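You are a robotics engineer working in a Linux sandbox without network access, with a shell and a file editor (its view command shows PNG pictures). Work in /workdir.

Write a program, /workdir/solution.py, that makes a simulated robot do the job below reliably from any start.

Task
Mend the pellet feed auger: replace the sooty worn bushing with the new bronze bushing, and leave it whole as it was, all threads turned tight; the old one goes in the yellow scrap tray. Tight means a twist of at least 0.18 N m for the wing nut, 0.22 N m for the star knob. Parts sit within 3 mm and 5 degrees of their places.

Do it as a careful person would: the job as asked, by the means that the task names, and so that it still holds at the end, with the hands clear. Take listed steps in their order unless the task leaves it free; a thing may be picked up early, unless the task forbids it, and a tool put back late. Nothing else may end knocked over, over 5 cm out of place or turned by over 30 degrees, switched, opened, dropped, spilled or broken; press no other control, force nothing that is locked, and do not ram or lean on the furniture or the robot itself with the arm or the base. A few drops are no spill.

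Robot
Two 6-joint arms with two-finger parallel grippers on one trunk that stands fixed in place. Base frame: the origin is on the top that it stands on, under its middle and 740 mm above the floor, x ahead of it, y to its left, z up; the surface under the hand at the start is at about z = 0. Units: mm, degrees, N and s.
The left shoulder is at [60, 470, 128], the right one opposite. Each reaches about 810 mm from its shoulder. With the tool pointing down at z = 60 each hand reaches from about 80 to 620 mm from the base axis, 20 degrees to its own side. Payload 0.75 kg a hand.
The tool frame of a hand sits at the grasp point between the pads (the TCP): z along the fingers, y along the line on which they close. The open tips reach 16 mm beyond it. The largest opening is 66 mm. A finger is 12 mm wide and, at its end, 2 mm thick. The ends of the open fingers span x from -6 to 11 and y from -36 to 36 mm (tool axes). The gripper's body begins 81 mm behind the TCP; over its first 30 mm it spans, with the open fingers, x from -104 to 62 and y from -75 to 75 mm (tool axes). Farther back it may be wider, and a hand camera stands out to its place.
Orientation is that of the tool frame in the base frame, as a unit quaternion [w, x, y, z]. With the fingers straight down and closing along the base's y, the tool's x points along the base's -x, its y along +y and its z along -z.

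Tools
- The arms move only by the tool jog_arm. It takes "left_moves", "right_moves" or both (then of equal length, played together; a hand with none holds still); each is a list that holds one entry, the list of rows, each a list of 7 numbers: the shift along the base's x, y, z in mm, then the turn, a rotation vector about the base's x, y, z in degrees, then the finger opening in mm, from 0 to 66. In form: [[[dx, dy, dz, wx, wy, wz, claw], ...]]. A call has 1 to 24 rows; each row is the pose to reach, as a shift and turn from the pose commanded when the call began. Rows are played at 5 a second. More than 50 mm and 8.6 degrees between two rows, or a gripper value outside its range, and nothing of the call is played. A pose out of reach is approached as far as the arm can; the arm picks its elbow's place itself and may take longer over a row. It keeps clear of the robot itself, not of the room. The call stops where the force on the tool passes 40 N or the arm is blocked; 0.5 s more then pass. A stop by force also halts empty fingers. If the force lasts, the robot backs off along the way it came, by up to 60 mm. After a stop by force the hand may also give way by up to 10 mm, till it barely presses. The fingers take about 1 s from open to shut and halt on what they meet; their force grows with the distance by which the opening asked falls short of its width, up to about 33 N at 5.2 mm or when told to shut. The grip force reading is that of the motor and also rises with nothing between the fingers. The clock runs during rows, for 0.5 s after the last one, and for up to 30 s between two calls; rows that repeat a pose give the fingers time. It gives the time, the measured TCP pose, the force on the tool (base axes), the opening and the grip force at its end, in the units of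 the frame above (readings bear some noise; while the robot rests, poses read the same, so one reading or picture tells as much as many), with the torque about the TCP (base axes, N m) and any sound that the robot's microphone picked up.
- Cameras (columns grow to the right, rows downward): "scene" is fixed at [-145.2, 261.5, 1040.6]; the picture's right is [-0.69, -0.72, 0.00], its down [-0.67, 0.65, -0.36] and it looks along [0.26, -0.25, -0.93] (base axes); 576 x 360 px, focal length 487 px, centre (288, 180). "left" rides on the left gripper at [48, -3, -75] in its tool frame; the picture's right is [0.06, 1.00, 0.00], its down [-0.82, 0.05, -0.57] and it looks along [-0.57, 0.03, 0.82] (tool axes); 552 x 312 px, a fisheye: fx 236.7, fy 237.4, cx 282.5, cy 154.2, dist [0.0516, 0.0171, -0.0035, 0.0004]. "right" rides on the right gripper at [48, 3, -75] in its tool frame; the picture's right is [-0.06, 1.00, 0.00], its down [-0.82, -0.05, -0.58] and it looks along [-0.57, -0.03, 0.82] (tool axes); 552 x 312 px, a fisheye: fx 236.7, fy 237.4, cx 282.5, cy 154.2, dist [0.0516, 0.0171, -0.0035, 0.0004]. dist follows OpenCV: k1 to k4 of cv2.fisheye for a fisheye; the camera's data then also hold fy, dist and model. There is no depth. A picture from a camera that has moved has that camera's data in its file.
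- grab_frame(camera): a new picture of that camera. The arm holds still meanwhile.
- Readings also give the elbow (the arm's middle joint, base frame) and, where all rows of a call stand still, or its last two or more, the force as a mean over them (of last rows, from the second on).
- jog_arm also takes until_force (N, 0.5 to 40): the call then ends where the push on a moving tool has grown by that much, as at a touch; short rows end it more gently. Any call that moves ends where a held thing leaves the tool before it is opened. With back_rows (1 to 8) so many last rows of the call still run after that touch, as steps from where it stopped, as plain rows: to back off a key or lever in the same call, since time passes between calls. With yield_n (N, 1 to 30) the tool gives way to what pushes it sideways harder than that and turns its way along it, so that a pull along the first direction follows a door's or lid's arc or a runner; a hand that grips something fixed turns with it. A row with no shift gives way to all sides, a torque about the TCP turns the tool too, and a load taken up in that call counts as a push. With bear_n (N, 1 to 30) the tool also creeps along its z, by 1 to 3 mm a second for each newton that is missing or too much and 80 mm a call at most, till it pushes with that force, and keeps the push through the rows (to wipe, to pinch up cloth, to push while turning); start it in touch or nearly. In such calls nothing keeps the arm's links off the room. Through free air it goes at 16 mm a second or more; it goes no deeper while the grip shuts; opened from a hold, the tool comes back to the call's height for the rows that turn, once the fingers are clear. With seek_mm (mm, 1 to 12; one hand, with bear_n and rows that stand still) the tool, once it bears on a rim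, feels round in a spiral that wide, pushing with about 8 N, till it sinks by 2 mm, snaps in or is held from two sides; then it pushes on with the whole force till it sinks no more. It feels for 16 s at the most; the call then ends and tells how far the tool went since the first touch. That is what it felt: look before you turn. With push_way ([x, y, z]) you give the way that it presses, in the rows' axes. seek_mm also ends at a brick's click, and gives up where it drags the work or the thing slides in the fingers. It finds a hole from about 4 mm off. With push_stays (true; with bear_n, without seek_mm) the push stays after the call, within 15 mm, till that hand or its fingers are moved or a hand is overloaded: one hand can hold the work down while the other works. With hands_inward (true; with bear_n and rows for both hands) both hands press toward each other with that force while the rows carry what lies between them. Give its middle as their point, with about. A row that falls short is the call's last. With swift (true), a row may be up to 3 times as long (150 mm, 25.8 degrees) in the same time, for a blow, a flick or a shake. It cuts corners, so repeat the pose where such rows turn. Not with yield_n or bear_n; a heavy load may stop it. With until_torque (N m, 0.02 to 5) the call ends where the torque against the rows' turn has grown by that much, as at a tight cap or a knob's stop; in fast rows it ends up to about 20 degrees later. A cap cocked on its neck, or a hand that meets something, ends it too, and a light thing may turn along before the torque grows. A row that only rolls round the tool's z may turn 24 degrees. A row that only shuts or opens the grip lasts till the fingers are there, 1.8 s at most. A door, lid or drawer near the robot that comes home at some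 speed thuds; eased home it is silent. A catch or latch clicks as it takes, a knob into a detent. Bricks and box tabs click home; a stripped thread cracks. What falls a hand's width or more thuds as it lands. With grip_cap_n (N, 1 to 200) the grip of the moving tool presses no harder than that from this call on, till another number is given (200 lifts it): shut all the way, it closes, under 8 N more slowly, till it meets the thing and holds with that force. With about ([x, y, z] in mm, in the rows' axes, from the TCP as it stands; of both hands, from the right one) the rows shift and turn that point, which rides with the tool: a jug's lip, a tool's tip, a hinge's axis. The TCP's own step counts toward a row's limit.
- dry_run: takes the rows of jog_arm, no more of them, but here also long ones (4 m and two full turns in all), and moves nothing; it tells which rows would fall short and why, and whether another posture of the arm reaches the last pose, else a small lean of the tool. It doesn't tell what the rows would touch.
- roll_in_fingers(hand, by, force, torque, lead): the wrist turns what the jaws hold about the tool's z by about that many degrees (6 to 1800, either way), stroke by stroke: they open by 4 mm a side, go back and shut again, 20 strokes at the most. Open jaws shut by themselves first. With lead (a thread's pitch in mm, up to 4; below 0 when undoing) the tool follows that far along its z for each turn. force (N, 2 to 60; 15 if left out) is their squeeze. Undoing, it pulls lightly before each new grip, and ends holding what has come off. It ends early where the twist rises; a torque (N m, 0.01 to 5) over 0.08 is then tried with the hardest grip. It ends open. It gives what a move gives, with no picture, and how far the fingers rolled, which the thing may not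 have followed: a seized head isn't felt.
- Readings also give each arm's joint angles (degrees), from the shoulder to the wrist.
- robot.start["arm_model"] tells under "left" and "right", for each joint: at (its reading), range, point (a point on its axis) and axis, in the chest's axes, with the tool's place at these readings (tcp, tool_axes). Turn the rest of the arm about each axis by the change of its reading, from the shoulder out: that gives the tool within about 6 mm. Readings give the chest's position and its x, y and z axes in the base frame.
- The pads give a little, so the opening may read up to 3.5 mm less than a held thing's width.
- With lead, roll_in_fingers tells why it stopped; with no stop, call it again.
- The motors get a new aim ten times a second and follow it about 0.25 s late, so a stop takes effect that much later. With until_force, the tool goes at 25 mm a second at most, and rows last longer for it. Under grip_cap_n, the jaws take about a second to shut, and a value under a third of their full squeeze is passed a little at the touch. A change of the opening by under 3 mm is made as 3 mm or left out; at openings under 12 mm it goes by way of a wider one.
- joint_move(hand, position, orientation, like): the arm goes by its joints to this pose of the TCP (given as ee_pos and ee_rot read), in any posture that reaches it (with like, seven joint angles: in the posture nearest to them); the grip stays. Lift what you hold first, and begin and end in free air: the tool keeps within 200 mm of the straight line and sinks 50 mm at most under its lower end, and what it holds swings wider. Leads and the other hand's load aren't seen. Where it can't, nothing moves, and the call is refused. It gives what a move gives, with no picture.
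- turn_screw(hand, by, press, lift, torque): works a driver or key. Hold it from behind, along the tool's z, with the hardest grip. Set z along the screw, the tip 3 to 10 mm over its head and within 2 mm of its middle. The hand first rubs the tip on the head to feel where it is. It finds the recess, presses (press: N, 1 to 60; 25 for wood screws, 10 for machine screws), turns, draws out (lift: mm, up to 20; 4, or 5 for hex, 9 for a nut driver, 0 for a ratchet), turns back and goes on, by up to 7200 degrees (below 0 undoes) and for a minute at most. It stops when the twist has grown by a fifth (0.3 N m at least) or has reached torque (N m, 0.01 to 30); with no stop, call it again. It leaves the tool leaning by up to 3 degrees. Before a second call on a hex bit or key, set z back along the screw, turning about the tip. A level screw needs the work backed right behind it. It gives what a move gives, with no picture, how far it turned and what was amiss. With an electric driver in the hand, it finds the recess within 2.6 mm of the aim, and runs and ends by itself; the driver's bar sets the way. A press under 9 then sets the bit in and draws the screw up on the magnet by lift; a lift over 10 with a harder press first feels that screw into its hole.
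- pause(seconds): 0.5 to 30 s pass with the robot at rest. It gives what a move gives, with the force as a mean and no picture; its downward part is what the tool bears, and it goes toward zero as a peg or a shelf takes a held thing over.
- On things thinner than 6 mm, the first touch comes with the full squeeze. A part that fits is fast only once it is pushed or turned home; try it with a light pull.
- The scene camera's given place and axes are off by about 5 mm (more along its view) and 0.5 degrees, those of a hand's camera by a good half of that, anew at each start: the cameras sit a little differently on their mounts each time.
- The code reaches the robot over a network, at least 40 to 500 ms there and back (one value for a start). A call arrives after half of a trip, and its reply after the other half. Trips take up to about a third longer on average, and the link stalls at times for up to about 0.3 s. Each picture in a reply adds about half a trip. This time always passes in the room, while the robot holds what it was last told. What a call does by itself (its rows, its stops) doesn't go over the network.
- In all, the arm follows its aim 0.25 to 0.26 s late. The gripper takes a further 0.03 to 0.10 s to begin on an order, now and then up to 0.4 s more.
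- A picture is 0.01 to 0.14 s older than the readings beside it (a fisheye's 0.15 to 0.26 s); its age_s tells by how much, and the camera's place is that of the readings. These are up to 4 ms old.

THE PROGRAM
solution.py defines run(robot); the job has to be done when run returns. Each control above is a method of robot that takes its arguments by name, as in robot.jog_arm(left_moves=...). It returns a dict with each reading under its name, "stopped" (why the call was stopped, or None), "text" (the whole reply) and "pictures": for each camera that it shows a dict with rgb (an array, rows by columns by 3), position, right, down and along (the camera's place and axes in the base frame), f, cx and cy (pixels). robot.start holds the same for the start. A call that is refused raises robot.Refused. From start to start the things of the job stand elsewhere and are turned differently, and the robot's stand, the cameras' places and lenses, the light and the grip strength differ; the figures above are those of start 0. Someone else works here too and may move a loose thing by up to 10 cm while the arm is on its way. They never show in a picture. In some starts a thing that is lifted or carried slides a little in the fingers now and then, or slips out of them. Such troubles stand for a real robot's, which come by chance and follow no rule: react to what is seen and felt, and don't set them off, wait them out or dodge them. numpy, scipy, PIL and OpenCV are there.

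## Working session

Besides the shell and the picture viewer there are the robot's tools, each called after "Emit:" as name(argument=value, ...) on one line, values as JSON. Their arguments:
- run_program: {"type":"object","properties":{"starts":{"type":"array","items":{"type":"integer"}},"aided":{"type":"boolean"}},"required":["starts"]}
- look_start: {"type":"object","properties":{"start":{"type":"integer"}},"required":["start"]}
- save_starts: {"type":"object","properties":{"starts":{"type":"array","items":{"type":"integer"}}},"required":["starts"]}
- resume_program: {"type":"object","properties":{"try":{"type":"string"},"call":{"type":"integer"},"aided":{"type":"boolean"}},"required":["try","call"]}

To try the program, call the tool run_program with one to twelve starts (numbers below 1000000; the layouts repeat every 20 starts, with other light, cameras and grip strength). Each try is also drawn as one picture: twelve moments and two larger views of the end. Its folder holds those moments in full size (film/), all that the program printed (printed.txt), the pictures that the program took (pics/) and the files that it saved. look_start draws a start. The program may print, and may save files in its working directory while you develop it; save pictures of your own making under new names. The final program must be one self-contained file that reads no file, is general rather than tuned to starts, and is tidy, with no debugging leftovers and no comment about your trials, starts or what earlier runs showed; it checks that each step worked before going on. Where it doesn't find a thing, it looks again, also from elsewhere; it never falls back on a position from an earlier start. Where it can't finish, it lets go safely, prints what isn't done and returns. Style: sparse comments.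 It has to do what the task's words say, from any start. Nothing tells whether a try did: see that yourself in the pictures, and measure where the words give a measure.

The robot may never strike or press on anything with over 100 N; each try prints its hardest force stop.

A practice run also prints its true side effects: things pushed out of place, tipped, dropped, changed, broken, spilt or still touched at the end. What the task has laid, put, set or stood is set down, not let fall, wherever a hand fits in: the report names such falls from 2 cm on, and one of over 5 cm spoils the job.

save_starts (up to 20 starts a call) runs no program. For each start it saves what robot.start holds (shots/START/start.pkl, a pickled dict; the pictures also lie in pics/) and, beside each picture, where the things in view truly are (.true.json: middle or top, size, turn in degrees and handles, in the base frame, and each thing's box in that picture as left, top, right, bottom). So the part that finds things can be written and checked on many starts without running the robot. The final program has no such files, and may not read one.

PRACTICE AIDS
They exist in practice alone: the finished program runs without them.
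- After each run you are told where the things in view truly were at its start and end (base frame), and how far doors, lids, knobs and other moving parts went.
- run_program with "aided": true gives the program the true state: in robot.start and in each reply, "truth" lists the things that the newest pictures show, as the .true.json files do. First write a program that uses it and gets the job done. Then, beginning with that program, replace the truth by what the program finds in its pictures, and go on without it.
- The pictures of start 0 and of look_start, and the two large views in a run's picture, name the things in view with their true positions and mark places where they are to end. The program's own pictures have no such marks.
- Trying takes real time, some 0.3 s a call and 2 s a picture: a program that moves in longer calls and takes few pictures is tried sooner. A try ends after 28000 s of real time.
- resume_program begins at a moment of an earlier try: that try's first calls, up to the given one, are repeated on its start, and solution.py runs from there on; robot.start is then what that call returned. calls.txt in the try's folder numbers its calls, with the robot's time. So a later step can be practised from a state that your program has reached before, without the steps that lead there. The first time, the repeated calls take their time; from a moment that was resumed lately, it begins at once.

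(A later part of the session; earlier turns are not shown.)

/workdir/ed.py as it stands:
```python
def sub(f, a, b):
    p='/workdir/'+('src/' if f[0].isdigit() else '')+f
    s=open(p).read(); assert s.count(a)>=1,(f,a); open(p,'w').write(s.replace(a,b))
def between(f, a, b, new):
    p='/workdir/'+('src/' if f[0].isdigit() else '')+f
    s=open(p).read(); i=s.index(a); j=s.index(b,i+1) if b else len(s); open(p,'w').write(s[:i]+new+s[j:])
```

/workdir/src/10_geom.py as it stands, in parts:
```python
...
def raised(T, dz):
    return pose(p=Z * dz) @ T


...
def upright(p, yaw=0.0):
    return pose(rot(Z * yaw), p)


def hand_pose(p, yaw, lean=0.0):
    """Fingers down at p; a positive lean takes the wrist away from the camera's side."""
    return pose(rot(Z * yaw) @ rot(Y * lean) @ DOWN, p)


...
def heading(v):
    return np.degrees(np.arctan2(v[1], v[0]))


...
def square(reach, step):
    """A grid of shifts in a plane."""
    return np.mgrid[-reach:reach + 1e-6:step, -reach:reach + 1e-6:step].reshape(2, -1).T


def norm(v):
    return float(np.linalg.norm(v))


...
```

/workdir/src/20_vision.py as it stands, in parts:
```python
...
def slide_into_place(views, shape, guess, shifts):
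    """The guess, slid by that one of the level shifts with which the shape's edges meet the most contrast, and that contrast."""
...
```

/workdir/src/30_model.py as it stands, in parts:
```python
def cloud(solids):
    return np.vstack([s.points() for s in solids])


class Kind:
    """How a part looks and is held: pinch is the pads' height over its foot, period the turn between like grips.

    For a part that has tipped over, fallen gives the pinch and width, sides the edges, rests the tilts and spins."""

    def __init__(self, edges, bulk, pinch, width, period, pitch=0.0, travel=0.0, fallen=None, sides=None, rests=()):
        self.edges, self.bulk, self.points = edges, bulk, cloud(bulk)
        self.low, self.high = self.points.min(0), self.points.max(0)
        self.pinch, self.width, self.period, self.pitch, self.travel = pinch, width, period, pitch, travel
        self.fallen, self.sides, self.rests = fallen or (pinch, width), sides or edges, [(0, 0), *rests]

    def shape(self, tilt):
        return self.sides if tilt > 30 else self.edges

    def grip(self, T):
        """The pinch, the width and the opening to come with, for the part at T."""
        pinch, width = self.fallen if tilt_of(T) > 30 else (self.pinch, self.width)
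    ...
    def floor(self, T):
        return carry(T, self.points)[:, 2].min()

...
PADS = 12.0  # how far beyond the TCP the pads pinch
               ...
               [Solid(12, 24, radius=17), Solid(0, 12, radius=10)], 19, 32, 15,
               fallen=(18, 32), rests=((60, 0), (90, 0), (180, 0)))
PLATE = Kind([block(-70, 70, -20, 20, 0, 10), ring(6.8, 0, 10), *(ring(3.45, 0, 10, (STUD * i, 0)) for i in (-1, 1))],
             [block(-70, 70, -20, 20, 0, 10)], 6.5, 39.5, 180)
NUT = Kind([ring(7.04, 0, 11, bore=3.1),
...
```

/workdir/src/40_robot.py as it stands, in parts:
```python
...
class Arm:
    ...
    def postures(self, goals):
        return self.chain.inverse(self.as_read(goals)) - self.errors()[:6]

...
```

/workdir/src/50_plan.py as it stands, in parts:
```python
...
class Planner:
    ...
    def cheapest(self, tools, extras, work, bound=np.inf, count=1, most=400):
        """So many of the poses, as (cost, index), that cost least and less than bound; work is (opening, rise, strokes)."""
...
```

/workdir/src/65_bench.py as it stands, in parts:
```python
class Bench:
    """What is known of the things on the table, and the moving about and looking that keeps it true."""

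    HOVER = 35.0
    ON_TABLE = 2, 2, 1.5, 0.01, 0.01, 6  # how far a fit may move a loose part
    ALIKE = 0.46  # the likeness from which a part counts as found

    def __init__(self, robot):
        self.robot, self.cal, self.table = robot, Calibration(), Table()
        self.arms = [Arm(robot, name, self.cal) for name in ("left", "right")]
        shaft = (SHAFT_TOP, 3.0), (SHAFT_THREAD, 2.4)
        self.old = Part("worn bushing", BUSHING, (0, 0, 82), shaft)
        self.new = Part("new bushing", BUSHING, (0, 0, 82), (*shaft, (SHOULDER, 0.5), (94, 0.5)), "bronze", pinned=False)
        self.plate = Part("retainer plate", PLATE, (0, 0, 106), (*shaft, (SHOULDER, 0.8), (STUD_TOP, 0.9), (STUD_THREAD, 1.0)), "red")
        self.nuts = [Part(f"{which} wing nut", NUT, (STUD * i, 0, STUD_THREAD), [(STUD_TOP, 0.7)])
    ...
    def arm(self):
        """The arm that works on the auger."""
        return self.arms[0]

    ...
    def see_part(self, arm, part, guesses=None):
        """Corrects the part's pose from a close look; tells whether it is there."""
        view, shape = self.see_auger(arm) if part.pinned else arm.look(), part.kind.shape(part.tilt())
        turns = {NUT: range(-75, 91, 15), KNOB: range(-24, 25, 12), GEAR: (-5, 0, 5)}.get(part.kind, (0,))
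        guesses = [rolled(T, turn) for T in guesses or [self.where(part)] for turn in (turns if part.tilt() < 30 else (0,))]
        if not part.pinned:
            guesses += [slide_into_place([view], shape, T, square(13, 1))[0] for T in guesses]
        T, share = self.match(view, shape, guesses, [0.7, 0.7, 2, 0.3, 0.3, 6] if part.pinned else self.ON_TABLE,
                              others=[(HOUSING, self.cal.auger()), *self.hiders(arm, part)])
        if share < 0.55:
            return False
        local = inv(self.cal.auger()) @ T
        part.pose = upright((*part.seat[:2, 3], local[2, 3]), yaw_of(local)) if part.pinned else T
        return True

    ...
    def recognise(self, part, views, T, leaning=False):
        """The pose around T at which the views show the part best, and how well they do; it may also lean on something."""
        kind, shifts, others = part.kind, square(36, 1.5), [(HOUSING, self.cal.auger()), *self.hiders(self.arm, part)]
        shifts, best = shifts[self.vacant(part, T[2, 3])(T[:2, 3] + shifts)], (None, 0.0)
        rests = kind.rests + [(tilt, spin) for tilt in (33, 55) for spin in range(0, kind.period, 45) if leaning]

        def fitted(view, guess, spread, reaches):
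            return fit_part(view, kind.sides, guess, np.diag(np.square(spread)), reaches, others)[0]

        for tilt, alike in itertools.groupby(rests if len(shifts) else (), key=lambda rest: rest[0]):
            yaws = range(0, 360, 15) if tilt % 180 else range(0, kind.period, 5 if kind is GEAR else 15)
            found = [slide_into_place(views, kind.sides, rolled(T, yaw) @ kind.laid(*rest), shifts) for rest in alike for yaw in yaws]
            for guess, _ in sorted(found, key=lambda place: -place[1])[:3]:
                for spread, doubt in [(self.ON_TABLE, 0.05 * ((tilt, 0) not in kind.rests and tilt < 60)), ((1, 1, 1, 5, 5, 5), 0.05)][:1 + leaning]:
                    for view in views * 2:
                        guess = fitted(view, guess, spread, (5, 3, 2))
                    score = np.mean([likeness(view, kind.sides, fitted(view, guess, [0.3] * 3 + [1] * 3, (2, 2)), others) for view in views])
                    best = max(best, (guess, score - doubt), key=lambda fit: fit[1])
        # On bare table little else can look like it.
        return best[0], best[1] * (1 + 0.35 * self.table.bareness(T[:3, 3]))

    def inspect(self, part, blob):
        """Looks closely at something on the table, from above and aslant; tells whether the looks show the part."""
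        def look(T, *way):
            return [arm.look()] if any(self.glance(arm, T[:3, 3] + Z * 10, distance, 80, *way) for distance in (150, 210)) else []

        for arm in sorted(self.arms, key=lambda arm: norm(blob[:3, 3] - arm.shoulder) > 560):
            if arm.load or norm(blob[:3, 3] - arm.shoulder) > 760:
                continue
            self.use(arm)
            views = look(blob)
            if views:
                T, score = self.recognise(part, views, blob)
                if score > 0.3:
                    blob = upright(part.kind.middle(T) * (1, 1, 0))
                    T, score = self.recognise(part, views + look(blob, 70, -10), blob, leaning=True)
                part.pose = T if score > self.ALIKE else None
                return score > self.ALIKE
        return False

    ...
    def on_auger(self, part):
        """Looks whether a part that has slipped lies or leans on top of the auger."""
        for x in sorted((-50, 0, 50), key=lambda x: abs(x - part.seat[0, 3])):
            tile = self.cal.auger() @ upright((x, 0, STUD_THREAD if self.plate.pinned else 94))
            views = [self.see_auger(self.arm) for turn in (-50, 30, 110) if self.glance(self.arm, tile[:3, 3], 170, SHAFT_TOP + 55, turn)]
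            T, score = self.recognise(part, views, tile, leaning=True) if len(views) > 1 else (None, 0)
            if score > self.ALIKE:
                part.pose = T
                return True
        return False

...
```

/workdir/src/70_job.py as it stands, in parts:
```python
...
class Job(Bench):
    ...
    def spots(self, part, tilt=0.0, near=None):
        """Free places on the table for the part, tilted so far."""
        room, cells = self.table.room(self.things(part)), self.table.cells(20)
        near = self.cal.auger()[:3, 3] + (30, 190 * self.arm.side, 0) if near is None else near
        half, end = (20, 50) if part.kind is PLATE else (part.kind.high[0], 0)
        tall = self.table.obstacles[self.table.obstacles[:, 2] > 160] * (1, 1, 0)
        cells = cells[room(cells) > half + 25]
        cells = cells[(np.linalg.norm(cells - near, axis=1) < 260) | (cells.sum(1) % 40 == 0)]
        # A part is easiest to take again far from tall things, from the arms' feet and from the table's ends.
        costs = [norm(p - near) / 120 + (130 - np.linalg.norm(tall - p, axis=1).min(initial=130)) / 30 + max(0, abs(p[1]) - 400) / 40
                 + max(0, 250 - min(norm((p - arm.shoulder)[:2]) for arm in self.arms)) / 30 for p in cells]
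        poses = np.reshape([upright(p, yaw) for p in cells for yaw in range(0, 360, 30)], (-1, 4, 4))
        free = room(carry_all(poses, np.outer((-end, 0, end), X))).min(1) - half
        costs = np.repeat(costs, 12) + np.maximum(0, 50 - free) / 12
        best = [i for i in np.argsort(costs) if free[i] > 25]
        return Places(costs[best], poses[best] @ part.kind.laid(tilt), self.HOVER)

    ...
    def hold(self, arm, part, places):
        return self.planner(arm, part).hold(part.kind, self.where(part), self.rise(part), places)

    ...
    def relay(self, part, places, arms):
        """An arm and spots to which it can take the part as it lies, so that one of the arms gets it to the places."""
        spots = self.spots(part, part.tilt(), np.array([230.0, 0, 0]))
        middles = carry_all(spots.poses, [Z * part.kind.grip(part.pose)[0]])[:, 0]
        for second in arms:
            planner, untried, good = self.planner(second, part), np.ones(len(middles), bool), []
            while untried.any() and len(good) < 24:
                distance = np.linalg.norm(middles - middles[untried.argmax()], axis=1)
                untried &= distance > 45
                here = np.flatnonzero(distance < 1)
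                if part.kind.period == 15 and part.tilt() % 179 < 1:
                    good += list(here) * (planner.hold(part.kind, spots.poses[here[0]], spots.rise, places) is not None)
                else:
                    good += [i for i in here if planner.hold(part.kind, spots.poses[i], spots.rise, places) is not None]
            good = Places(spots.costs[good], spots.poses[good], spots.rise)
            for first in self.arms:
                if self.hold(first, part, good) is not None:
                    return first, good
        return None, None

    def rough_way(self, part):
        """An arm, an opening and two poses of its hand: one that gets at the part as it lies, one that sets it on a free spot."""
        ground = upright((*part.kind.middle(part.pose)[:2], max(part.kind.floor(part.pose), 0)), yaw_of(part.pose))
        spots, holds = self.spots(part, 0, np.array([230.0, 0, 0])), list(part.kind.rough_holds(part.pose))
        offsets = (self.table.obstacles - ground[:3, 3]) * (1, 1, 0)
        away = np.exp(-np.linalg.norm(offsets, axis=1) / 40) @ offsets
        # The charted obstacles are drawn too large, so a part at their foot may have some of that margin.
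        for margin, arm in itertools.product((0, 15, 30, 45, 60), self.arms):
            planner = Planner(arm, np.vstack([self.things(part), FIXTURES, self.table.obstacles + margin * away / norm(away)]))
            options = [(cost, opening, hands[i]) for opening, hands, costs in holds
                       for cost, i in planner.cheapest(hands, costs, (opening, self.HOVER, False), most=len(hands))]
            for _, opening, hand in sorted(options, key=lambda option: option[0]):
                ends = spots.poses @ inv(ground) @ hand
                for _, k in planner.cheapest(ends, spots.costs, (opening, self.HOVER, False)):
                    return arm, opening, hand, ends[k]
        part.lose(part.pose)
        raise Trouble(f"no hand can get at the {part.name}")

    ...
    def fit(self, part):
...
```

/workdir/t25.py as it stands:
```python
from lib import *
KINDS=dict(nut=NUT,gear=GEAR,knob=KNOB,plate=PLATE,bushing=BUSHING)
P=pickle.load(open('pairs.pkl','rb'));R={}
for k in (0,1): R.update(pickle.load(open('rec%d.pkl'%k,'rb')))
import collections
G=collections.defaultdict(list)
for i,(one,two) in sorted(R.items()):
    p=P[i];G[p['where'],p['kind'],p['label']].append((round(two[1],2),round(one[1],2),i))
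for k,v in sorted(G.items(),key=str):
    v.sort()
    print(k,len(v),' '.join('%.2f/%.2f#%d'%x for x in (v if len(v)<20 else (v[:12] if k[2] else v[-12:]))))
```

```bash
cd /workdir && cat src/60_find.py src/40_robot.py
```

```text
def tint(view, name):
    """How much each pixel has the colour of that name, from 0 to 1, whatever the light's cast."""
    light = np.log(view.rgb.astype(np.float32) + 12)
    ratios = light[..., :2] - light[..., 1:]
    u, v = np.moveaxis(ratios - np.median(ratios[(view.lab[..., 0] > 45) & ~view.masked], 0), -1, 0)
    strength = {"red": (u - np.maximum(v, 0) - 0.15) / 0.3, "yellow": (v - 1.5 * u - 0.1) / 0.2,
                "bronze": np.minimum(u + v - 0.2, 2 * v - u) / 0.3}[name]
    return cv2.GaussianBlur(np.clip(strength, 0, 1), (0, 0), 0.8)


def morph(mask, operation, radius):
    disc = cv2.getStructuringElement(cv2.MORPH_ELLIPSE, (2 * radius + 1,) * 2)
    return cv2.morphologyEx(mask.astype(np.uint8), operation, disc) > 0


def regions(mask, least):
    count, labels, stats, _ = cv2.connectedComponentsWithStats(mask.astype(np.uint8), connectivity=4)
    return [labels == i for i in range(1, count) if stats[i, cv2.CC_STAT_AREA] >= least]


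def busy(view, limit):
    """Pixels that are on an edge or dark, as no bare table is."""
    lab = cv2.GaussianBlur(view.lab, (0, 0), 0.9)
    slope = np.hypot(*(np.linalg.norm(cv2.Sobel(lab, cv2.CV_32F, i, 1 - i) / 8, axis=2) for i in (0, 1)))
    return (slope > limit) | (lab[..., 0] < 30)


def tabletop(view):
    """Pixels of the wide plain stretches."""
    marks = sum(regions(busy(view, 1.6), 30), view.masked | (np.linalg.norm(view.lab[..., 1:], axis=2) > 30))
    wide = regions(morph(~marks, cv2.MORPH_ERODE, 3 if view.k is None else 9), 2000 if view.k is None else 800)
    return morph(sum(wide, np.zeros_like(marks)), cv2.MORPH_DILATE, 3 if view.k is None else 9)


class Table:
    """A map of the table: where it is bare, and what stands on it besides the job's things."""

    CELL, LOW, HIGH = 4.0, np.array([-40.0, -600.0]), np.array([640.0, 600.0])
    TALLEST = 270.0

    def __init__(self):
        self.grid = np.stack(np.meshgrid(*(np.arange(a, b, self.CELL) for a, b in zip(self.LOW, self.HIGH)), [0.0], indexing="ij"), -1)[:, :, 0]
        self.bare = self.within = np.zeros(self.grid.shape[:2], bool)
        self.obstacles = self.cells(24) + Z * self.TALLEST

    def index(self, P):
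        i = np.clip(np.round((np.asarray(P)[..., :2] - self.LOW) / self.CELL).astype(int), 0, np.subtract(self.bare.shape, 1))
        return i[..., 0], i[..., 1]

    def cells(self, step):
        return self.grid[::int(step / self.CELL), ::int(step / self.CELL)].reshape(-1, 3)

    def heap(self, blocked):
        """Points on the top and sides of what covers these cells: it leans back where it faces the robot, else it is sheer."""
        soft = cv2.GaussianBlur(blocked.astype(np.float32), (0, 0), 6)
        rim, (ahead, aside) = blocked & ~morph(blocked, cv2.MORPH_ERODE, 3), np.gradient(soft)
        foot = blocked & ~morph(blocked, cv2.MORPH_ERODE, 1) & (ahead > 1.2 * np.abs(aside))
        height = np.minimum(15 + 2.7 * self.CELL * cv2.distanceTransform((~foot).astype(np.uint8), cv2.DIST_L2, 5), self.TALLEST)
        layers = [(blocked, height), *((rim & (height > z), 0 * height + z) for z in np.arange(15, self.TALLEST, 30))]
        return np.vstack([(self.grid + Z * z[..., None])[::3, ::3][where[::3, ::3]] for where, z in layers])

    def assume_full(self, middle):
        """Until the table is charted, takes it for a pit with the work at its bottom."""
        cells = self.cells(16)
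        height = 2 * np.linalg.norm(cells - middle, axis=1) - 160
        self.obstacles = (cells + Z * np.minimum(height, self.TALLEST)[:, None])[height > 20]

    def covered(self, points, margin):
        """The cells under these points, with a margin."""
        mask = np.zeros(self.bare.shape, bool)
        mask[self.index(points)] = True
        return morph(morph(mask, cv2.MORPH_CLOSE, 3), cv2.MORPH_DILATE, round(margin / self.CELL))

    def chart(self, views, middle, known):
        """Maps the table from the views; known are points of the things that count apart."""
        distance, none = np.linalg.norm(self.grid - middle, axis=2), np.zeros_like(self.bare)
        plain = (morph(self.top(view, tabletop(view), 0)[0] > 0.5, cv2.MORPH_ERODE, 1) for view in views)
        bare = sum((r for mask in plain for r in regions(mask, 30) if distance[r].min() < 380), none)
        bare = morph(sum((r for r in regions(morph(bare, cv2.MORPH_OPEN, 2), 2000) if distance[r].min() < 250), none), cv2.MORPH_DILATE, 1)
        rest = ~morph(bare, cv2.MORPH_DILATE, 1) & ~self.covered(np.vstack([known, FIXTURES]), 24)
        blocked = morph(sum(regions(morph(rest, cv2.MORPH_OPEN, 9), 300), none), cv2.MORPH_CLOSE, 20)
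        self.bare = morph(bare, cv2.MORPH_DILATE, 1) & ~blocked
        hull = cv2.convexHull(cv2.findNonZero(self.bare.astype(np.uint8)))
        self.within = morph(cv2.fillConvexPoly(none.astype(np.uint8), hull, 1), cv2.MORPH_ERODE, 7)
        self.obstacles = np.vstack([FIXTURES, self.heap(cv2.dilate(blocked.astype(np.uint8), np.ones((1, 7))) > 0)])

    def top(self, view, image, z):
        """The image as it lies on the level z, and where the view shows that level."""
        uv = view.pixels(self.grid + Z * z)
        seen = view.clear(uv)
        return view.sample(uv, image.astype(np.float32)) * seen, seen

    def stamp(self, cue, seen, half, count, yaws=range(0, 180, 6)):
        """The best places, as (score, pose), of a rectangle that holds the cue while its surround does not."""
        def mean(part):
            return np.divide(*(cv2.filter2D(a.astype(np.float32), -1, part / part.sum()) + b for a, b in ((cue, 0), (seen, 0.15))))

        n = int(norm(half) / self.CELL) + 6
        cells = np.stack(np.mgrid[-n:n + 1, -n:n + 1], -1) * self.CELL
        outs = [(np.abs(cells @ rot(Z * yaw)[:2, :2]) - half).max(-1) for yaw in yaws]
        scores = [mean(out < 0) - 1.5 * mean((out > 5) & (out < 22)) for out in outs]
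        best, turn, found = np.max(scores, 0), np.argmax(scores, 0), []
        for _ in range(count):
            i = np.unravel_index(best.argmax(), best.shape)
            found.append((best[i], upright(self.grid[i], yaws[turn[i]])))
            best[np.linalg.norm(self.grid - self.grid[i], axis=2) < max(40, 0.7 * max(half))] = -1
        return [place for place in found if place[0] > 0.12]

    def spot(self, view, colour, z, half, shape):
        """Places of a big coloured thing whose edges the view bears out, as (score, pose), the best first."""
        found = []
        for score, guess in self.stamp(*self.top(view, tint(view, colour), z), half, 3):
            T, share = fit_part(view, shape, guess, np.diag(np.square([8, 8, 3, 0.7, 0.7, 6])), (7, 5, 4, 3, 3, 2, 2, 2), step=4)
            found.append((score * share, upright(T[:3, 3] * (1, 1, 0), yaw_of(T))))
        return sorted(found, key=lambda place: -place[0])

    def blobs(self, views, points, colour, half):
        """Small things on the table, as (score, pose), apart from the things that the points stand for."""
        relief, cue, weight = np.zeros(self.bare.shape, np.float32), 0, 0
        np.maximum.at(relief, self.index(points), points[:, 2])
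        relief = cv2.dilate(cv2.morphologyEx(relief, cv2.MORPH_CLOSE, np.ones((5, 5), np.uint8)), np.ones((3, 3), np.uint8))
        for view in views:
            marks = morph(busy(view, 3.5), cv2.MORPH_CLOSE, 2)
            top, seen = self.top(view, np.maximum(tint(view, colour), 0.4 * marks) if colour else marks, 10)
            eye, seen = view.pose[:3, 3], seen & self.within
            for z in (3, *range(10, int(min(self.TALLEST, eye[2])), 10)):
                seen &= relief[self.index(self.grid + (eye - self.grid) * max(z - 10, 0) / (eye[2] - 10))] < z
            cue, weight = cue + top * seen, weight + seen
        return self.stamp(cue / np.maximum(weight, 1), weight > 0, half, 20, range(0, 180, 6) if half[0] > 2 * half[1] else (0,))

    def bareness(self, p):
        return cv2.blur(self.bare.astype(np.float32), (11, 11))[self.index(p)]

    def room(self, taken):
        """A function that gives how far a place is from all that is not bare table."""
        used = np.zeros(self.bare.shape, np.uint8)
        used[self.index(taken)] = 1
        free = self.bare & (cv2.morphologyEx(used, cv2.MORPH_CLOSE, np.ones((5, 5), np.uint8)) == 0)
        distance = cv2.distanceTransform(np.pad(free, 1).astype(np.uint8), cv2.DIST_L2, 5)[1:-1, 1:-1] * self.CELL
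        return lambda p: distance[self.index(p)]


class Trouble(Exception):
    pass


class Calibration:
    """Kalman filter for the auger's place and, per arm, joint offsets, camera mount, base and local error."""

    ARM = np.r_[0.6, 0.6, 0.6, 2.5, 2.5, 2.5, [3.0] * 3, [0.35] * 3, [1.5] * 3, [0.4] * 3, [0.1] * 3] ** 2
    FIRST = {"left": 3, "right": 3 + len(ARM)}

    def __init__(self):
        self.suppose(np.eye(4))

    def auger(self, x=None):
        x = self.x if x is None else x
        return upright((x[0], x[1], 0), x[2])

    def suppose(self, T):
        """Starts anew from a rough place of the auger."""
        self.x = np.r_[T[:2, 3], yaw_of(T), np.zeros(2 * len(self.ARM))]
        self.P = np.diag(np.r_[np.square([22, 22, 5]), self.ARM, self.ARM])

    def age(self, hand, distance):
        """The local error fades as the hand moves on."""
        i = np.arange(15, 21) + self.FIRST[hand]
        keep = np.exp(-distance / 150)
        self.x[i] *= keep
        self.P[i] *= keep
        self.P[:, i] *= keep
        self.P[i, i] += (1.05 - keep ** 2) * self.ARM[15:]

    def observe(self, predict, fit):
        """predict(x) gives a camera pose; fit(pose, covariance) gives its correction and covariance, or None."""
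        T = predict(self.x)
        H = np.array([gap(predict(self.x + 0.01 * unit), T) * 100 for unit in np.eye(len(self.x))]).T
        S = H @ self.P @ H.T + np.diag([0.1] * 3 + [0.03] * 3) ** 2
        found = fit(T, S)
        if found is None:
            return False
        d, spread = found
        K = self.P @ H.T @ np.linalg.inv(S)
        step = K @ d
        self.x = self.x + step
        self.x = self.x + K @ (H @ step - gap(predict(self.x), T))
        self.P = self.P - K @ (S - spread) @ K.T
        return True


class Arm:
    """One arm, moved in true poses: the readings corrected by the calibration."""

    # Short of the robot's own body, of a wall behind the shoulder, of the stretched elbow and of the wrist's flip.
    LIMITS = np.array([(-76, 76), (-18, 68), (27, 170), (-120, 120), (9, 123.5), (-171, 171)])
    HOME = np.array([0.0, -12, 80, 0, 112, 0])
    EASE = np.array([1.5, 5, 22, 10, 10, 10])
    FRICTION = np.array([0.15, 0.25, 0.55, 0.22, 0.28, 0.25])

    def __init__(self, robot, name, calibration):
        self.robot, self.name, self.cal = robot, name, calibration
        start = robot.start
        self.chain = Chain(start["arm_model"][name], np.array(start["chest position"]))
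        self.shoulder = self.chain.points[1]
        self.side = np.sign(self.shoulder[1])
        self.take(start)
        self.lens = inv(self.chain.forward(self.q)) @ View(start["pictures"][name]).read
        self.claw = 66.0
        self.learned = np.zeros((2, 6))
        self.lag = self.band(self.q).mean(0)
        self.adrift, self.calibrated = True, False
        self.load, self.grasp, self.width, self.shunned = None, None, 0.0, []
        self.last_look = self.tool

    def take(self, reply):
        w, x, y, z = reply[self.name + "_ee_rot"]
        read = pose(Rotation.from_quat([x, y, z, w]).as_matrix(), reply[self.name + "_ee_pos"])
        coarse = np.array(reply[self.name + "_joint angles"])[self.chain.live]
        fine = self.chain.solve(read, coarse)
        self.q = coarse if fine is None else fine
        self.opening = reply[self.name + "_opening"]
        self.twist = -np.dot(reply[self.name + "_torque"], read[:3, 2])
        return reply

    def errors(self, x=None):
        first = self.cal.FIRST[self.name]
        return (self.cal.x if x is None else x)[first:first + 21]

    def tool_at(self, q, x=None):
        e = self.errors(x)
        return nudge(self.chain.forward(q + e[:6]), e[15:] + np.r_[e[12:15], 0, 0, 0])

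    def mount(self, x=None):
        return nudge(self.lens, self.errors(x)[6:12])

    @property
    def tool(self):
        return self.tool_at(self.q)

    def as_read(self, goal):
        e = self.errors()
        return nudge(goal, -e[15:] - np.r_[e[12:15], 0, 0, 0])

    def joints(self, goal, q):
        """The joint readings near q that put the true tool at the goal, or None."""
        q = self.chain.solve(self.as_read(goal), q + self.errors()[:6])
        return None if q is None else q - self.errors()[:6]

    def postures(self, goals):
        return self.chain.inverse(self.as_read(goals)) - self.errors()[:6]

    def reach(self, goal, spare=0.0):
        """The joint readings for the goal, or None if they are beyond the limits."""
        q = self.postures(goal[None])[0]
        return q if self.strain(q) <= 1 + spare else None

    def strain(self, q):
        """0 well within the joints' limits, 1 at the nearest one."""
        return np.maximum(0, (1 - np.minimum(q - self.LIMITS[:, 0], self.LIMITS[:, 1] - q) / self.EASE).max(-1))

    def band(self, q):
        """Command less reading of each joint as it turns down and as it turns up: its sag, less and plus its friction."""
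        T, axes, points = self.chain.links(q)
        masses, load = np.array([points[2], points[4], T[:3, 3]]), np.zeros(6)
        for i in (1, 2):
            load[i] = axes[i] @ np.cross((0.6, 0.6, 0.4) @ (masses - points[i]), Z) / 500
        friction = self.FRICTION + (0, 0.5 * abs(load[1]), 0, 0, 0, 0)
        return 0.92 * load + np.array([-friction, friction]) + self.learned

    def send(self, rows, claw=None, **options):
        """Plays rows and keeps track of how far the command leads the joints."""
        claws = np.broadcast_to(self.claw if claw is None else claw, len(rows))
        poses = [np.eye(4), *(nudge(np.eye(4), row) for row in rows)]
        if any(norm(d[:3]) > 49 or norm(d[3:]) > 8.4 for d in map(gap, poses[1:], poses)):
            options["swift"] = True
        moves = [[float(v) for v in (*row, c)] for row, c in zip(rows, claws)]
        aim = nudge(self.chain.forward(self.q + self.lag), rows[-1])
        reply = self.take(self.robot.jog_arm(**{self.name + "_moves": [moves]}, **options))
        self.claw = float(claws[-1])
        if "left the tool" in reply["text"]:
            self.width = np.inf
        q = self.chain.solve(aim, self.q)
        if q is None or reply["stopped"] or "out of reach" in reply["text"]:
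            self.lag, self.adrift = self.band(self.q).mean(0), True
        else:
            self.lag = q - self.q
        return reply

    def resync(self):
        """In free air: orders the pose that the arm is in, so that the command is known again."""
        aim = self.q + self.band(self.q).mean(0)
        T = self.chain.forward(aim)
        x, y, z, w = Rotation.from_matrix(T[:3, :3]).as_quat().tolist()
        try:
            self.take(self.robot.joint_move(hand=self.name, position=T[:3, 3].tolist(), orientation=[w, x, y, z]))
        except self.robot.Refused:
            return
        self.lag, self.adrift = aim - self.q, False

    def rest(self, seconds=0.5):
        before = self.q
        self.take(self.robot.pause(seconds=seconds))
        self.lag = self.lag + before - self.q

    def play(self, targets, claw=None, eager=1.0, learn=0.0, **options):
        """Plays joint targets, each joint led by its friction in the way that it goes. In free air it can learn that lead."""
        start, q, rows = self.chain.forward(self.q + self.lag), self.q, []
        low, high = self.band(q)
        way = np.clip(2 * (self.lag - low) / np.maximum(high - low, 0.1) - 1, -1, 1)
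        for new in targets:
            way = np.clip(way + (new - q) * 14, -1, 1)
            q = new
            low, high = self.band(q)
            rows.append(gap(self.chain.forward(q + (low + high + (high - low) * way * eager) / 2), start))
        reply = self.send(rows, claw, **options)
        if learn and not self.adrift:
            shares = np.clip([0.5 - way, 0.5 + way], 0, 1)
            self.learned = np.clip(self.learned + learn * shares * np.clip(q - self.q, -0.5, 0.5), -0.7, 0.7)
        return reply

    def follow(self, goals, claw=None, **options):
        targets = [self.q]
        for goal in goals:
            targets.append(self.joints(goal, targets[-1]))
            if targets[-1] is None:
                raise Trouble("a pose is out of reach")
        return self.play(targets[1:], claw, **options)

    def move(self, goal, speed=15.0, claw=None, **options):
        """Goes straight to the goal, by so many mm a row."""
        here = self.tool
        d = gap(goal, here)
        n = int(np.clip(np.ceil(max(norm(d[:3]) / speed, norm(d[3:]) / 7)), 1, 24))
        return self.follow([nudge(here, d * (i + 1) / n) for i in range(n)], claw, **options)

    def travel(self, way, claw=None):
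        """Goes through these joint poses, with a soft start and end."""
        way = np.vstack([self.q, way])
        shifts = np.linalg.norm(np.diff([self.tool_at(q)[:3, 3] for q in way], axis=0), axis=1)
        turns = np.abs(np.diff(way, axis=0))
        rows = np.r_[0, np.cumsum(np.c_[shifts / 30, turns / (6, 6, 6, 6, 6, 13), turns.sum(1) / 17].max(1) + 1e-6)]
        t = np.linspace(0, 1, int(np.ceil(rows[-1])) + 1)[1:]
        t = (t - 0.4 * np.sin(2 * np.pi * t) / (2 * np.pi)) * rows[-1]
        targets = np.transpose([np.interp(t, rows, joint) for joint in way.T])
        for first in range(0, len(targets), 24):
            reply = self.play(targets[first:first + 24], claw, learn=0.25)
            if reply["stopped"]:
                break
        return reply

    def settle(self, goal, side=0.7, height=1.5, tries=3):
        for _ in range(tries):
            e = gap(goal, self.tool)
            if norm(e[:2]) < side and abs(e[2]) < height and norm(e[3:]) < 1:
                return
            self.move(goal, 8, learn=0.6)

    def arrive(self, goal, side=0.8, height=1.0):
        """As settle, for a pose that nothing should keep the hand from."""
        self.settle(goal, side, height, 4)
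        e = gap(goal, self.tool)
        if norm(e[:2]) > 3.5 or abs(e[2]) > 4.5:
            self.adrift = True
            raise Trouble("the fingers are held up")

    def approach(self, goal):
        self.move(goal, 10, learn=0.6)
        self.arrive(goal)

    def grip(self, claw):
        return self.send([np.zeros(6)], claw)

    def take_up(self, part, grasp):
        self.load, self.grasp, self.width = part, grasp, self.opening
        part.lifted_at, part.pose, part.pinned = part.tilt(), None, False

    def has_lost(self):
        """Whether the load has gone; the fingers may have shut on a pin instead."""
        return self.load is not None and self.opening < max(2, self.width - 12)

    def release(self):
        """Stops pushing, then opens the fingers a little."""
        self.play([self.q, self.q], (self.claw, np.clip(self.opening + 14, 26, 66)), eager=0)

    def look(self):
        self.rest()
        view = View(self.robot.grab_frame(camera=self.name)["pictures"][self.name])
        q = self.chain.solve(view.read @ inv(self.lens), self.q)
        view.q, view.opening = self.q if q is None else q, self.opening
        moved = gap(self.tool, self.last_look)
        self.cal.age(self.name, norm(moved[:3]) + norm(moved[3:]))
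        self.last_look = self.tool
        self.place(view)
        return view

    def camera(self, view, x=None):
        return self.tool_at(view.q, x) @ self.mount(x)

    def place(self, view):
        view.pose = self.camera(view)
        view.tool = self.tool_at(view.q)
        view.mask_fingers(self.mount(), view.opening)

    def fit_fingers(self, view):
        """Finds the camera's true place on the hand from the outline of the open fingers."""
        points, along = [], []
        for side in (-1, 1):
            for a, b, t in FINGER_EDGES:
                a, b = ((np.array(v) + Y * view.opening / 2) * (1, side, 1) for v in (a, b))
                points.append(a + t[:, None] * (b - a))
                along.append(np.tile(-side * (b - a) / norm(b - a), (len(t), 1)))
        edges = np.vstack(points), np.vstack(along)

        def fit(T, S):
            normal = view.project_edges(*edges, T)[1]
            shifts = np.mgrid[-11:12, -11:12, -11:12].reshape(3, -1).T * np.sqrt(np.diag(S)[:3]) / 3
            uv = view.pixels(edges[0] - shifts[:, None], T)
            finger, beside = (view.sample(uv + k * normal)[..., 0] for k in (-2, 2))
            shift = shifts[np.clip(beside - finger, 0, 35).sum(1).argmax()]
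            d, spread, share, _ = fit_edges(view, lambda _: edges, lambda d: nudge(T, d), S, (5, 5, 4, 3, 2, 2), 0.6,
                                            rising=True, start=np.r_[shift, 0, 0, 0])
            return (d, spread + np.diag([0.15] * 3 + [0.0] * 3) ** 2) if share > 0.7 else None

        ok = self.cal.observe(self.mount, fit)
        self.place(view)
        return ok

    def fit_auger(self, view, shape, others=(), wide=False):
        """Corrects the calibration by the auger's edges; others are (solids, pose in the auger's frame)."""
        def edges(camera):
            return seen_edges(view, shape, camera, others, 2.5)

        def aimed(camera):
            for reach in (36, 6):
                P, along = edges(camera)
                camera = camera @ view.best_turn(P, along, camera, reach) if len(P) > 60 else camera
            return camera

        def fit(T, S):
            best, scatter = None, CHANCE.multivariate_normal(np.zeros(6), S, 15 * wide)
            reaches = (9, 7, 7, 5, 5, 4, 3, 3, 2, 2, 2) if wide else (4, 3, 3, 2, 2)
            for start in (np.zeros(6), *scatter):
                start = gap(aimed(nudge(T, start)), T) if wide else start
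                d, spread, share, count = fit_edges(view, edges, lambda d: nudge(T, d), S, reaches, start=start)
                if share > view.share and count > 60:
                    best, view.share = (d, spread), share
                if view.share > 0.85:
                    break
            return best if view.share > (0.65 if wide else 0.55) else None

        view.share = 0
        ok = self.cal.observe(lambda x: inv(self.cal.auger(x)) @ self.camera(view, x), fit)
        self.place(view)
        return ok
```

```bash
cd /workdir && cat src/10_geom.py; cat plansim.py
```

```text
"""Mends the pellet feed auger: strips it, swaps the bushing and builds it up again."""
import collections
import functools
import itertools

import cv2
import numpy as np
from scipy.spatial import KDTree
from scipy.spatial.transform import Rotation

X, Y, Z = np.eye(3)
DOWN = np.diag([-1.0, 1.0, -1.0])
CHANCE = np.random.default_rng(0)


def rot(w):
    return cv2.Rodrigues(np.radians(np.asarray(w, float)))[0]


def rotvec(R):
    return Rotation.from_matrix(R).as_rotvec(degrees=True)


def pose(R=np.eye(3), p=(0, 0, 0)):
    T = np.eye(4)
    T[:3, :3], T[:3, 3] = R, p
    return T


def inv(T):
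    return pose(T[:3, :3].T, -T[:3, :3].T @ T[:3, 3])


def carry(T, P):
    return np.asarray(P, float) @ T[:3, :3].T + T[:3, 3]


def carry_all(poses, P):
    return np.asarray(P, float) @ poses[:, :3, :3].transpose(0, 2, 1) + poses[:, None, :3, 3]


def nudge(T, d):
    """T, or a stack of poses, shifted by d[:3] and turned by d[3:] about its own origin, in its parent's axes."""
    T = np.array(T)
    T[..., :3, :3] = rot(d[3:]) @ T[..., :3, :3]
    T[..., :3, 3] += d[:3]
    return T


def gap(A, B):
    """The nudge that takes B to A."""
    return np.r_[A[:3, 3] - B[:3, 3], rotvec(A[:3, :3] @ B[:3, :3].T)]


def raised(T, dz):
    return pose(p=Z * dz) @ T


def rolled(T, angle):
    return T @ pose(rot(Z * angle))


def upright(p, yaw=0.0):
    return pose(rot(Z * yaw), p)


def hand_pose(p, yaw, lean=0.0):
    """Fingers down at p; a positive lean takes the wrist away from the camera's side."""
    return pose(rot(Z * yaw) @ rot(Y * lean) @ DOWN, p)


def yaw_of(T):
    return np.degrees(np.arctan2(-T[0, 1], T[1, 1]))


def heading(v):
    return np.degrees(np.arctan2(v[1], v[0]))


def tilt_of(T):
    return np.degrees(np.arccos(np.clip(T[2, 2], -1, 1)))


def wrap(a, period=360.0):
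    return (a + period / 2) % period - period / 2


def square(reach, step):
    """A grid of shifts in a plane."""
    return np.mgrid[-reach:reach + 1e-6:step, -reach:reach + 1e-6:step].reshape(2, -1).T


def norm(v):
    return float(np.linalg.norm(v))


class Chain:
    """The joint chain of one arm, as the motors read it."""

    def __init__(self, model, chest):
        self.live = [i for i, a in enumerate(model["axis"]) if norm(a) > 0.5]
        self.at = np.array(model["at"])[self.live]
        self.points = np.array(model["point"])[self.live] + chest
        axes = np.array(model["axis"])[self.live]
        self.axes = axes / np.linalg.norm(axes, axis=1)[:, None]
        self.limits = np.array(model["range"], float)[self.live]
        self.tool = pose(Rotation.from_matrix(np.array(model["tool_axes"]).T).as_matrix(), np.array(model["tcp"]) + chest)
        tool, axes, points = self.links(np.zeros(6))
        self.sense = np.sign(axes[0, 2])
        self.bones = points[2] - points[1], norm(points[4] - points[2]), norm(tool[:3, 3] - points[4])

    def links(self, q):
        """The tool's pose, and each joint's axis and a point on it."""
        R, p, axes, points = np.eye(3), np.zeros(3), np.zeros((6, 3)), np.zeros((6, 3))
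        for i, turn in enumerate(q - self.at):
            axes[i], points[i] = R @ self.axes[i], R @ self.points[i] + p
            R = R @ rot(self.axes[i] * turn)
            p = points[i] - R @ self.points[i]
        return pose(R, p) @ self.tool, axes, points

    def forward(self, q):
        return self.links(q)[0]

    def inverse(self, goals):
        """Joint angles for a stack of poses, with the elbow up; one that is too far gets a stretched elbow."""
        upper, fore, hand = self.bones
        x, y, z = (goals[:, :3, 3] - hand * goals[:, :3, 2] - self.points[1]).T
        crook, upper = np.arctan2(upper[0], upper[2]), norm(upper)
        bend = np.arccos(np.clip((x * x + y * y + z * z - upper ** 2 - fore ** 2) / (2 * upper * fore), -1, 1))
        swing = np.arctan2(y, x)
        stoop = np.arctan2(np.hypot(x, y), z) - np.arctan2(fore * np.sin(bend), upper + fore * np.cos(bend))
        M = Rotation.from_euler("ZY", np.c_[swing, stoop + bend]).inv().as_matrix() @ goals[:, :3, :3]
        return np.degrees(np.c_[self.sense * swing, stoop - crook, bend + crook, self.sense * np.arctan2(M[:, 1, 2], M[:, 0, 2]),
                                np.arccos(np.clip(M[:, 2, 2], -1, 1)), self.sense * np.arctan2(M[:, 2, 1], -M[:, 2, 0])])

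    def solve(self, goal, q):
        """Joint angles near q for the goal, or None."""
        q = np.array(q, float)
        for _ in range(25):
            T, axes, points = self.links(q)
            e = gap(goal, T)
            if np.abs(e).max() < 0.01:
                return q
            J = np.vstack([np.radians(np.cross(axes, T[:3, 3] - points).T), axes.T])
            step = np.linalg.solve(J.T @ J + 1e-4 * np.eye(6), J.T @ e)
            q += step * min(1.0, 25 / np.abs(step[:5]).max())
        return None


# offline check of the planner on surveyed maps
from t5 import *
import time
def desc(W): return '%.0f/%.0f'%(yaw_of(W),np.degrees(np.arcsin(W[2,0]))*-1)+('c%.0f'%np.degrees(np.arcsin(W[2,1])) if abs(W[2,1])>.02 else '')
ST=dict(detours=0)
_d=Planner.detour
def detour(s,*a): ST['detours']+=1;return _d(s,*a)
Planner.detour=detour
def world(n):
    J=surveyed('03%d_start%d'%(5+(n>89),n))[0];log=[]
    for a in J.arms: a.q=Arm.HOME.copy();a.calibrated=True
    def go(arm,T,op):
        q=arm.reach(T,spare=.4);P=J.planner(arm);legs=P.route(q,op);d=ST.pop('detours');ST['detours']=0
        room=min(P.rooms([arm.q]+sum(legs,[]),op,[])) if legs else -99
        if d or room<4: log.append('[D%d r%.0f]'%(d,room))
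        arm.q=q
    def pick(arm,part,places):
        h=J.hold(arm,part,places);assert h is not None;W=J.where(part)@h;log.append(arm.name[0]*(arm is not J.arm)+desc(W)+('a%.0f'%carry(h,Z*12)[0] if part is J.plate else ''))
        go(arm,raised(W,J.rise(part)),part.kind.grip(part.pose)[2]);arm.load,arm.grasp=part,inv(h);arm.opening=part.kind.grip(part.pose)[1]
        part.lifted_at,part.pose,part.pinned=part.tilt(),None,False
    def unscrew(arm,part):
        h=J.planner(arm,part).hold(part.kind,J.where(part),35,J.spots(part),True);W=J.where(part)@h;log.append(desc(W));go(arm,raised(W,35),50);arm.load,arm.grasp=part,inv(upright((0,0,0),-yaw_of(h))@h);arm.opening=part.kind.width
        part.pose,part.pinned=None,False
    def set_down(arm,places):
        T=J.planner(arm).place_for_load(places);W=T@inv(arm.grasp);log.append('>%d,%d;'%(*T[:2,3],) if T[2,3]<50 else ';');go(arm,raised(W,places.rise),arm.opening);arm.load.pose=T;arm.load=None;arm.opening=min(66,arm.opening+14)
    def fit(part):
        arm=J.fetch(part,lambda:J.seats(part),[J.arm]);set_down(arm,J.seats(part));part.pose=inv(J.cal.auger())@part.pose;part.pinned=True
    J.pick,J.unscrew,J.set_down,J.fit=pick,unscrew,set_down,fit;J.hover=J.see_tray=lambda *a:None
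    return J,log
if __name__=='__main__':
  for n in map(int,sys.argv[1:]):
    J,log=world(n);t0=time.time()
    for what,step,args in J.steps()[1:-1]:
        try: step(*args)
        except Exception as e: log.append('FAIL %s %r'%(what,e));break
    print(n,'%.0fs'%(time.time()-t0),' '.join(log).replace(' >','>').replace(' ;',';'),flush=True)
```

```bash
cd /workdir && cp -r src old/src_064 && cat > a.py <<'EOF'
from ed import *
sub('65_bench.py','''    ALIKE = 0.46  # the likeness from which a part counts as found
''','')
sub('30_model.py','''    For a part that has tipped over, fallen gives the pinch and width, sides the edges, rests the tilts and spins."""

    def __init__(self, edges, bulk, pinch, width, period, pitch=0.0, travel=0.0, fallen=None, sides=None, rests=()):
        self.edges, self.bulk, self.points = edges, bulk, cloud(bulk)
''','''    For a part that has tipped over, fallen gives the pinch and width, sides the edges, rests the tilts and spins.
    It counts as found where its likeness is above alike."""

    def __init__(self, edges, bulk, pinch, width, period, pitch=0.0, travel=0.0, fallen=None, sides=None, rests=(), alike=0.46):
        self.edges, self.bulk, self.points, self.alike = edges, bulk, cloud(bulk), alike
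''')
sub('30_model.py','''rests=((60, 0), (90, 0), (180, 0)))''','''rests=((60, 0), (90, 0), (180, 0)), alike=0.6)''')
sub('30_model.py','''6.5, 39.5, 180)''','''6.5, 39.5, 180, alike=0.6)''')
sub('65_bench.py','''                part.pose = T if score > self.ALIKE else None
                return score > self.ALIKE''','''                part.pose = T if score > part.kind.alike else None
                return part.pose is not None''')
sub('65_bench.py','''if score > self.ALIKE:''','''if score > part.kind.alike:''')
sub('65_bench.py','''                    best = max(best, (guess, score - doubt), key=lambda fit: fit[1])''',
'''                    doubt += 0.04 * max(0, abs(kind.floor(guess) - T[2, 3]) - 3)
                    best = max(best, (guess, score - doubt), key=lambda fit: fit[1])''')
sub('65_bench.py','''            guesses += [slide_into_place([view], shape, T, square(13, 1))[0] for T in guesses]''',
'''            guesses = [raised(T, max(0, -part.kind.floor(T))) for T in guesses]
            guesses += [slide_into_place([view], shape, T, square(13, 1))[0] for T in guesses]''')
sub('70_job.py','''        poses = np.reshape([upright(p, yaw) for p in cells''','''        hands = ([hand_pose(p + Z * PADS, heading(p - arm.shoulder)) for p in cells] for arm in self.arms)
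        strain = np.minimum(*(arm.strain(arm.postures(np.reshape(poses, (-1, 4, 4)))) for arm, poses in zip(self.arms, hands)))
        costs = np.add(costs, np.clip(8 * (strain - 0.7), 0, 4))
        poses = np.reshape([upright(p, yaw) for p in cells''')
sub('70_job.py','''        for second in arms:
            planner, untried, good''','''        carriers = [arm for arm in self.arms if self.hold(arm, part, spots) is not None]
        for second in arms if carriers else ():
            planner, untried, good''')
sub('70_job.py','''            for first in self.arms:
                if self.hold(first, part, good)''','''            for first in carriers:
                if self.hold(first, part, good)''')
sub('70_job.py','''        offsets = (self.table.obstacles - ground[:3, 3]) * (1, 1, 0)
''','''        spot_costs = spots.costs + 4 * (np.linalg.norm(spots.poses[:, :3, 3] - ground[:3, 3], axis=1) < 70)
        offsets = (self.table.obstacles - ground[:3, 3]) * (1, 1, 0)
''')
sub('70_job.py','''planner.cheapest(ends, spots.costs, (opening''','''planner.cheapest(ends, spot_costs, (opening''')
EOF
python3 a.py && cat t24.py && cat t32.py && grep -n "ALIKE" src/*.py *.py | grep -v solution | head
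```

```text
from lib import *
import time
KINDS=dict(nut=NUT,gear=GEAR,knob=KNOB,plate=PLATE,bushing=BUSHING)
PAIRS=pickle.load(open('pairs.pkl','rb'))
J=ck('057_start242','ck_9');J.tray=None
def setup(p):
    A=p['entries'][-1]['auger'];J.cal.x[:3]=*A[:2,3],yaw_of(A)
    for q in J.parts: q.pose=None;q.pinned=False
    for a in J.arms: a.load=None
    part=[q for q in J.parts if q.kind is KINDS[p['kind']]][0]
    if p['where']=='auger':
        plated=p['kind'] in ('nut','gear','knob')
        if plated: J.plate.pinned,J.plate.pose=True,J.plate.seat
        T=A@upright((min((-50,0,50),key=lambda x:abs(x-p['x'])),0,116 if plated else 94))
    else: T=p['T']
    return part,[anyview(e) for e in p['entries']],T
if __name__=='__main__':
    k,n=map(int,sys.argv[1:3]);out={};t0=time.time()
    for i,p in enumerate(PAIRS):
        if i%n!=k or (p['where']=='auger' and p['old']<0.36): continue
        part,views,T=setup(p)
        one=J.recognise(part,views[:1],T) if p['where']=='table' else (None,0)
        out[i]=one,J.recognise(part,views,T,True)
    pickle.dump(out,open('rec%d.pkl'%k,'wb'));print(len(out),time.time()-t0)
import re,glob,collections,numpy as np,sys
G=collections.defaultdict(list)
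for f in sorted(sum((glob.glob('runs/%s*/trace.txt'%p) for p in sys.argv[1:]),[])):
    for l in open(f):
        m=re.search(r'^(\d+) .*recog (.*?) (\[[\d, ]*\]) at \[(.*?)\] score ([\d.]+) \(array\(\[(.*?)\]\), (\d+)\) bare ([\d.]+) cpu \d+ (.*)',l)
        if not m: continue
        n,name,idx,at,score,mid,tilt,bare,tr=m.groups();mid=np.array(eval(mid));tr=eval(tr);at=[float(x) for x in at.split()]
        d=[(np.linalg.norm((np.array(t[0])-mid)[:2]),t) for t in tr];d=min(d,key=lambda x:x[0]) if d else (999,None)
        base=float(score)/(1+.35*float(bare));ok=d[0]<17 and abs(d[1][0][2]-mid[2])<25
        G[name.split()[-1],'auger' if at[2]>50 else 'table',min(2,len(eval(idx))),ok].append((round(base,2),float(bare),f.split('/')[1][-3:],int(n),int(tilt),ok and d[1][2],ok and round(mid[2]-d[1][0][2])))
for k,v in sorted(G.items()):
    v.sort()
    print(k,len(v),' '.join(('%.2f(b%.1f %s:%d T%d'%x[:5]+('/%d dz%d)'%x[5:] if k[3] else ')')) for x in (v[:7] if k[3] else v[-5:])))
    if k[3]: print('      odd:',[x for x in v if abs(x[4]-x[5])>12 or abs(x[6])>5])
a.py:2:sub('65_bench.py','''    ALIKE = 0.46  # the likeness from which a part counts as found
a.py:16:sub('65_bench.py','''                part.pose = T if score > self.ALIKE else None
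a.py:17:                return score > self.ALIKE''','''                part.pose = T if score > part.kind.alike else None
a.py:19:sub('65_bench.py','''if score > self.ALIKE:''','''if score > part.kind.alike:''')
```

```bash
cd /workdir && grep -n "recog" runs/059_start276/trace.txt | cut -c1-260 | head -20; (python3 t24.py 0 2 & python3 t24.py 1 2; wait) && python3 t25.py | cut -c1-420
```

```text
29:38 69s   recog new bushing [10] at [120. -16.   0.] score 0.87 (array([122., -14.,  12.]), 0) bare 0.2 cpu 1 [([108.0, -15.0, 12.0], 96.0, 0)]
31:41 73s   recog new bushing [10, 11] at [122. -14.   0.] score 0.88 (array([122., -14.,  12.]), 0) bare 0.2 cpu 6 [([108.0, -15.0, 12.0], 96.0, 0)]
338:358 660s   recog new bushing [43, 44, 45] at [296. 113.  94.] score 0.14 (array([338., 150., 107.]), 60) bare 0.0 cpu 9 [([118.0, 156.0, 12.0], -93.0, 180), ([280.0, -147.0, 16.0], 113.0, 0)]
345:367 682s   recog new bushing [46, 47, 48] at [296.  63.  94.] score 0.17 (array([327.,  62., 110.]), 60) bare 0.0 cpu 8 [([118.0, 156.0, 12.0], -93.0, 180), ([280.0, -147.0, 16.0], 113.0, 0)]
352:376 702s   recog new bushing [49, 50, 51] at [296. 163.  94.] score 0.16 (array([318., 164., 108.]), 60) bare 0.0 cpu 7 [([118.0, 156.0, 12.0], -93.0, 180)]
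356:382 718s   recog new bushing [53] at [ 12. -56.   0.] score 0.37 (array([ -9., -47.,  18.]), 90) bare 0.6 cpu 1 [([118.0, 156.0, 12.0], -93.0, 180)]
357:382 718s   recog new bushing [53] at [ -9. -47.   0.] score 0.33 (array([-25., -55.,  17.]), 90) bare 0.4 cpu 2 [([118.0, 156.0, 12.0], -93.0, 180)]
369:399 753s   recog new bushing [58] at [  48. -360.    0.] score 0.22 (array([  67., -349.,   15.]), 60) bare 0.4 cpu 1 [([118.0, 156.0, 12.0], -93.0, 180)]
373:404 767s   recog new bushing [59] at [420. -60.   0.] score 0.28 (array([422., -67.,  13.]), 60) bare 0.4 cpu 1 [([118.0, 156.0, 12.0], -93.0, 180)]
380:412 784s   recog new bushing [61] at [400. 428.   0.] score 0.23 (array([408., 418.,  15.]), 60) bare 1.0 cpu 1 [([118.0, 156.0, 12.0], -93.0, 180)]
383:416 792s   recog new bushing [62] at [ 144. -396.    0.] score 0.10 (array([ 154., -425.,   13.]), 0) bare 0.2 cpu 1 [([118.0, 156.0, 12.0], -93.0, 180)]
387:421 801s   recog new bushing [63] at [412. -60.   0.] score 0.31 (array([424., -80.,  18.]), 90) bare 0.5 cpu 1 [([118.0, 156.0, 12.0], -93.0, 180)]
389:424 806s   recog new bushing [63, 64] at [424. -80.   0.] score 0.46 (array([423., -80.,  19.]), 90) bare 0.6 cpu 6 [([118.0, 156.0, 12.0], -93.0, 180)]
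421:456 884s   recog new bushing [67, 68, 69] at [291. 110.  94.] score 0.18 (array([296., 114., 107.]), 60) bare 0.0 cpu 4 [([118.0, 156.0, 12.0], -93.0, 180), ([280.0, -147.0, 16.0], 113.0, 0)]
428:465 901s   recog new bushing [70, 71, 72] at [291.  60.  94.] score 0.19 (array([335.,  65., 109.]), 90) bare 0.0 cpu 6 [([118.0, 156.0, 12.0], -93.0, 180), ([280.0, -147.0, 16.0], 113.0, 0)]
435:474 920s   recog new bushing [73, 74, 75] at [292. 160.  94.] score 0.20 (array([315., 162., 108.]), 60) bare 0.0 cpu 6 [([118.0, 156.0, 12.0], -93.0, 180), ([280.0, -147.0, 16.0], 113.0, 0)]
443:484 942s   recog new bushing [77] at [ 252. -280.    0.] score 0.22 (array([ 272., -264.,   12.]), 0) bare 0.9 cpu 1 [([118.0, 156.0, 12.0], -93.0, 180), ([280.0, -147.0, 16.0], 113.0, 0)]
445:487 948s   recog new bushing [78] at [ 452. -564.    0.] score 0.21 (array([ 455., -599.,   17.]), 90) bare 1.0 cpu 1 [([118.0, 156.0, 12.0], -93.0, 180), ([280.0, -147.0, 16.0], 113.0, 0)]
447:490 955s   recog new bushing [79] at [  92. -356.    0.] score 0.34 (array([  74., -343.,   16.]), 90) bare 0.5 cpu 1 [([118.0, 156.0, 12.0], -93.0, 180), ([280.0, -147.0, 16.0], 113.0, 0)]
449:493 958s   recog new bushing [79, 80] at [  74. -343.    0.] score 0.29 (array([  69., -348.,   15.]), 60) bare 0.8 cpu 4 [([118.0, 156.0, 12.0], -93.0, 180), ([280.0, -147.0, 16.0], 113.0, 0)]
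Still running in the background as job /tmp/bash_jobs.1000/f873d332966f (pid 17095).
```

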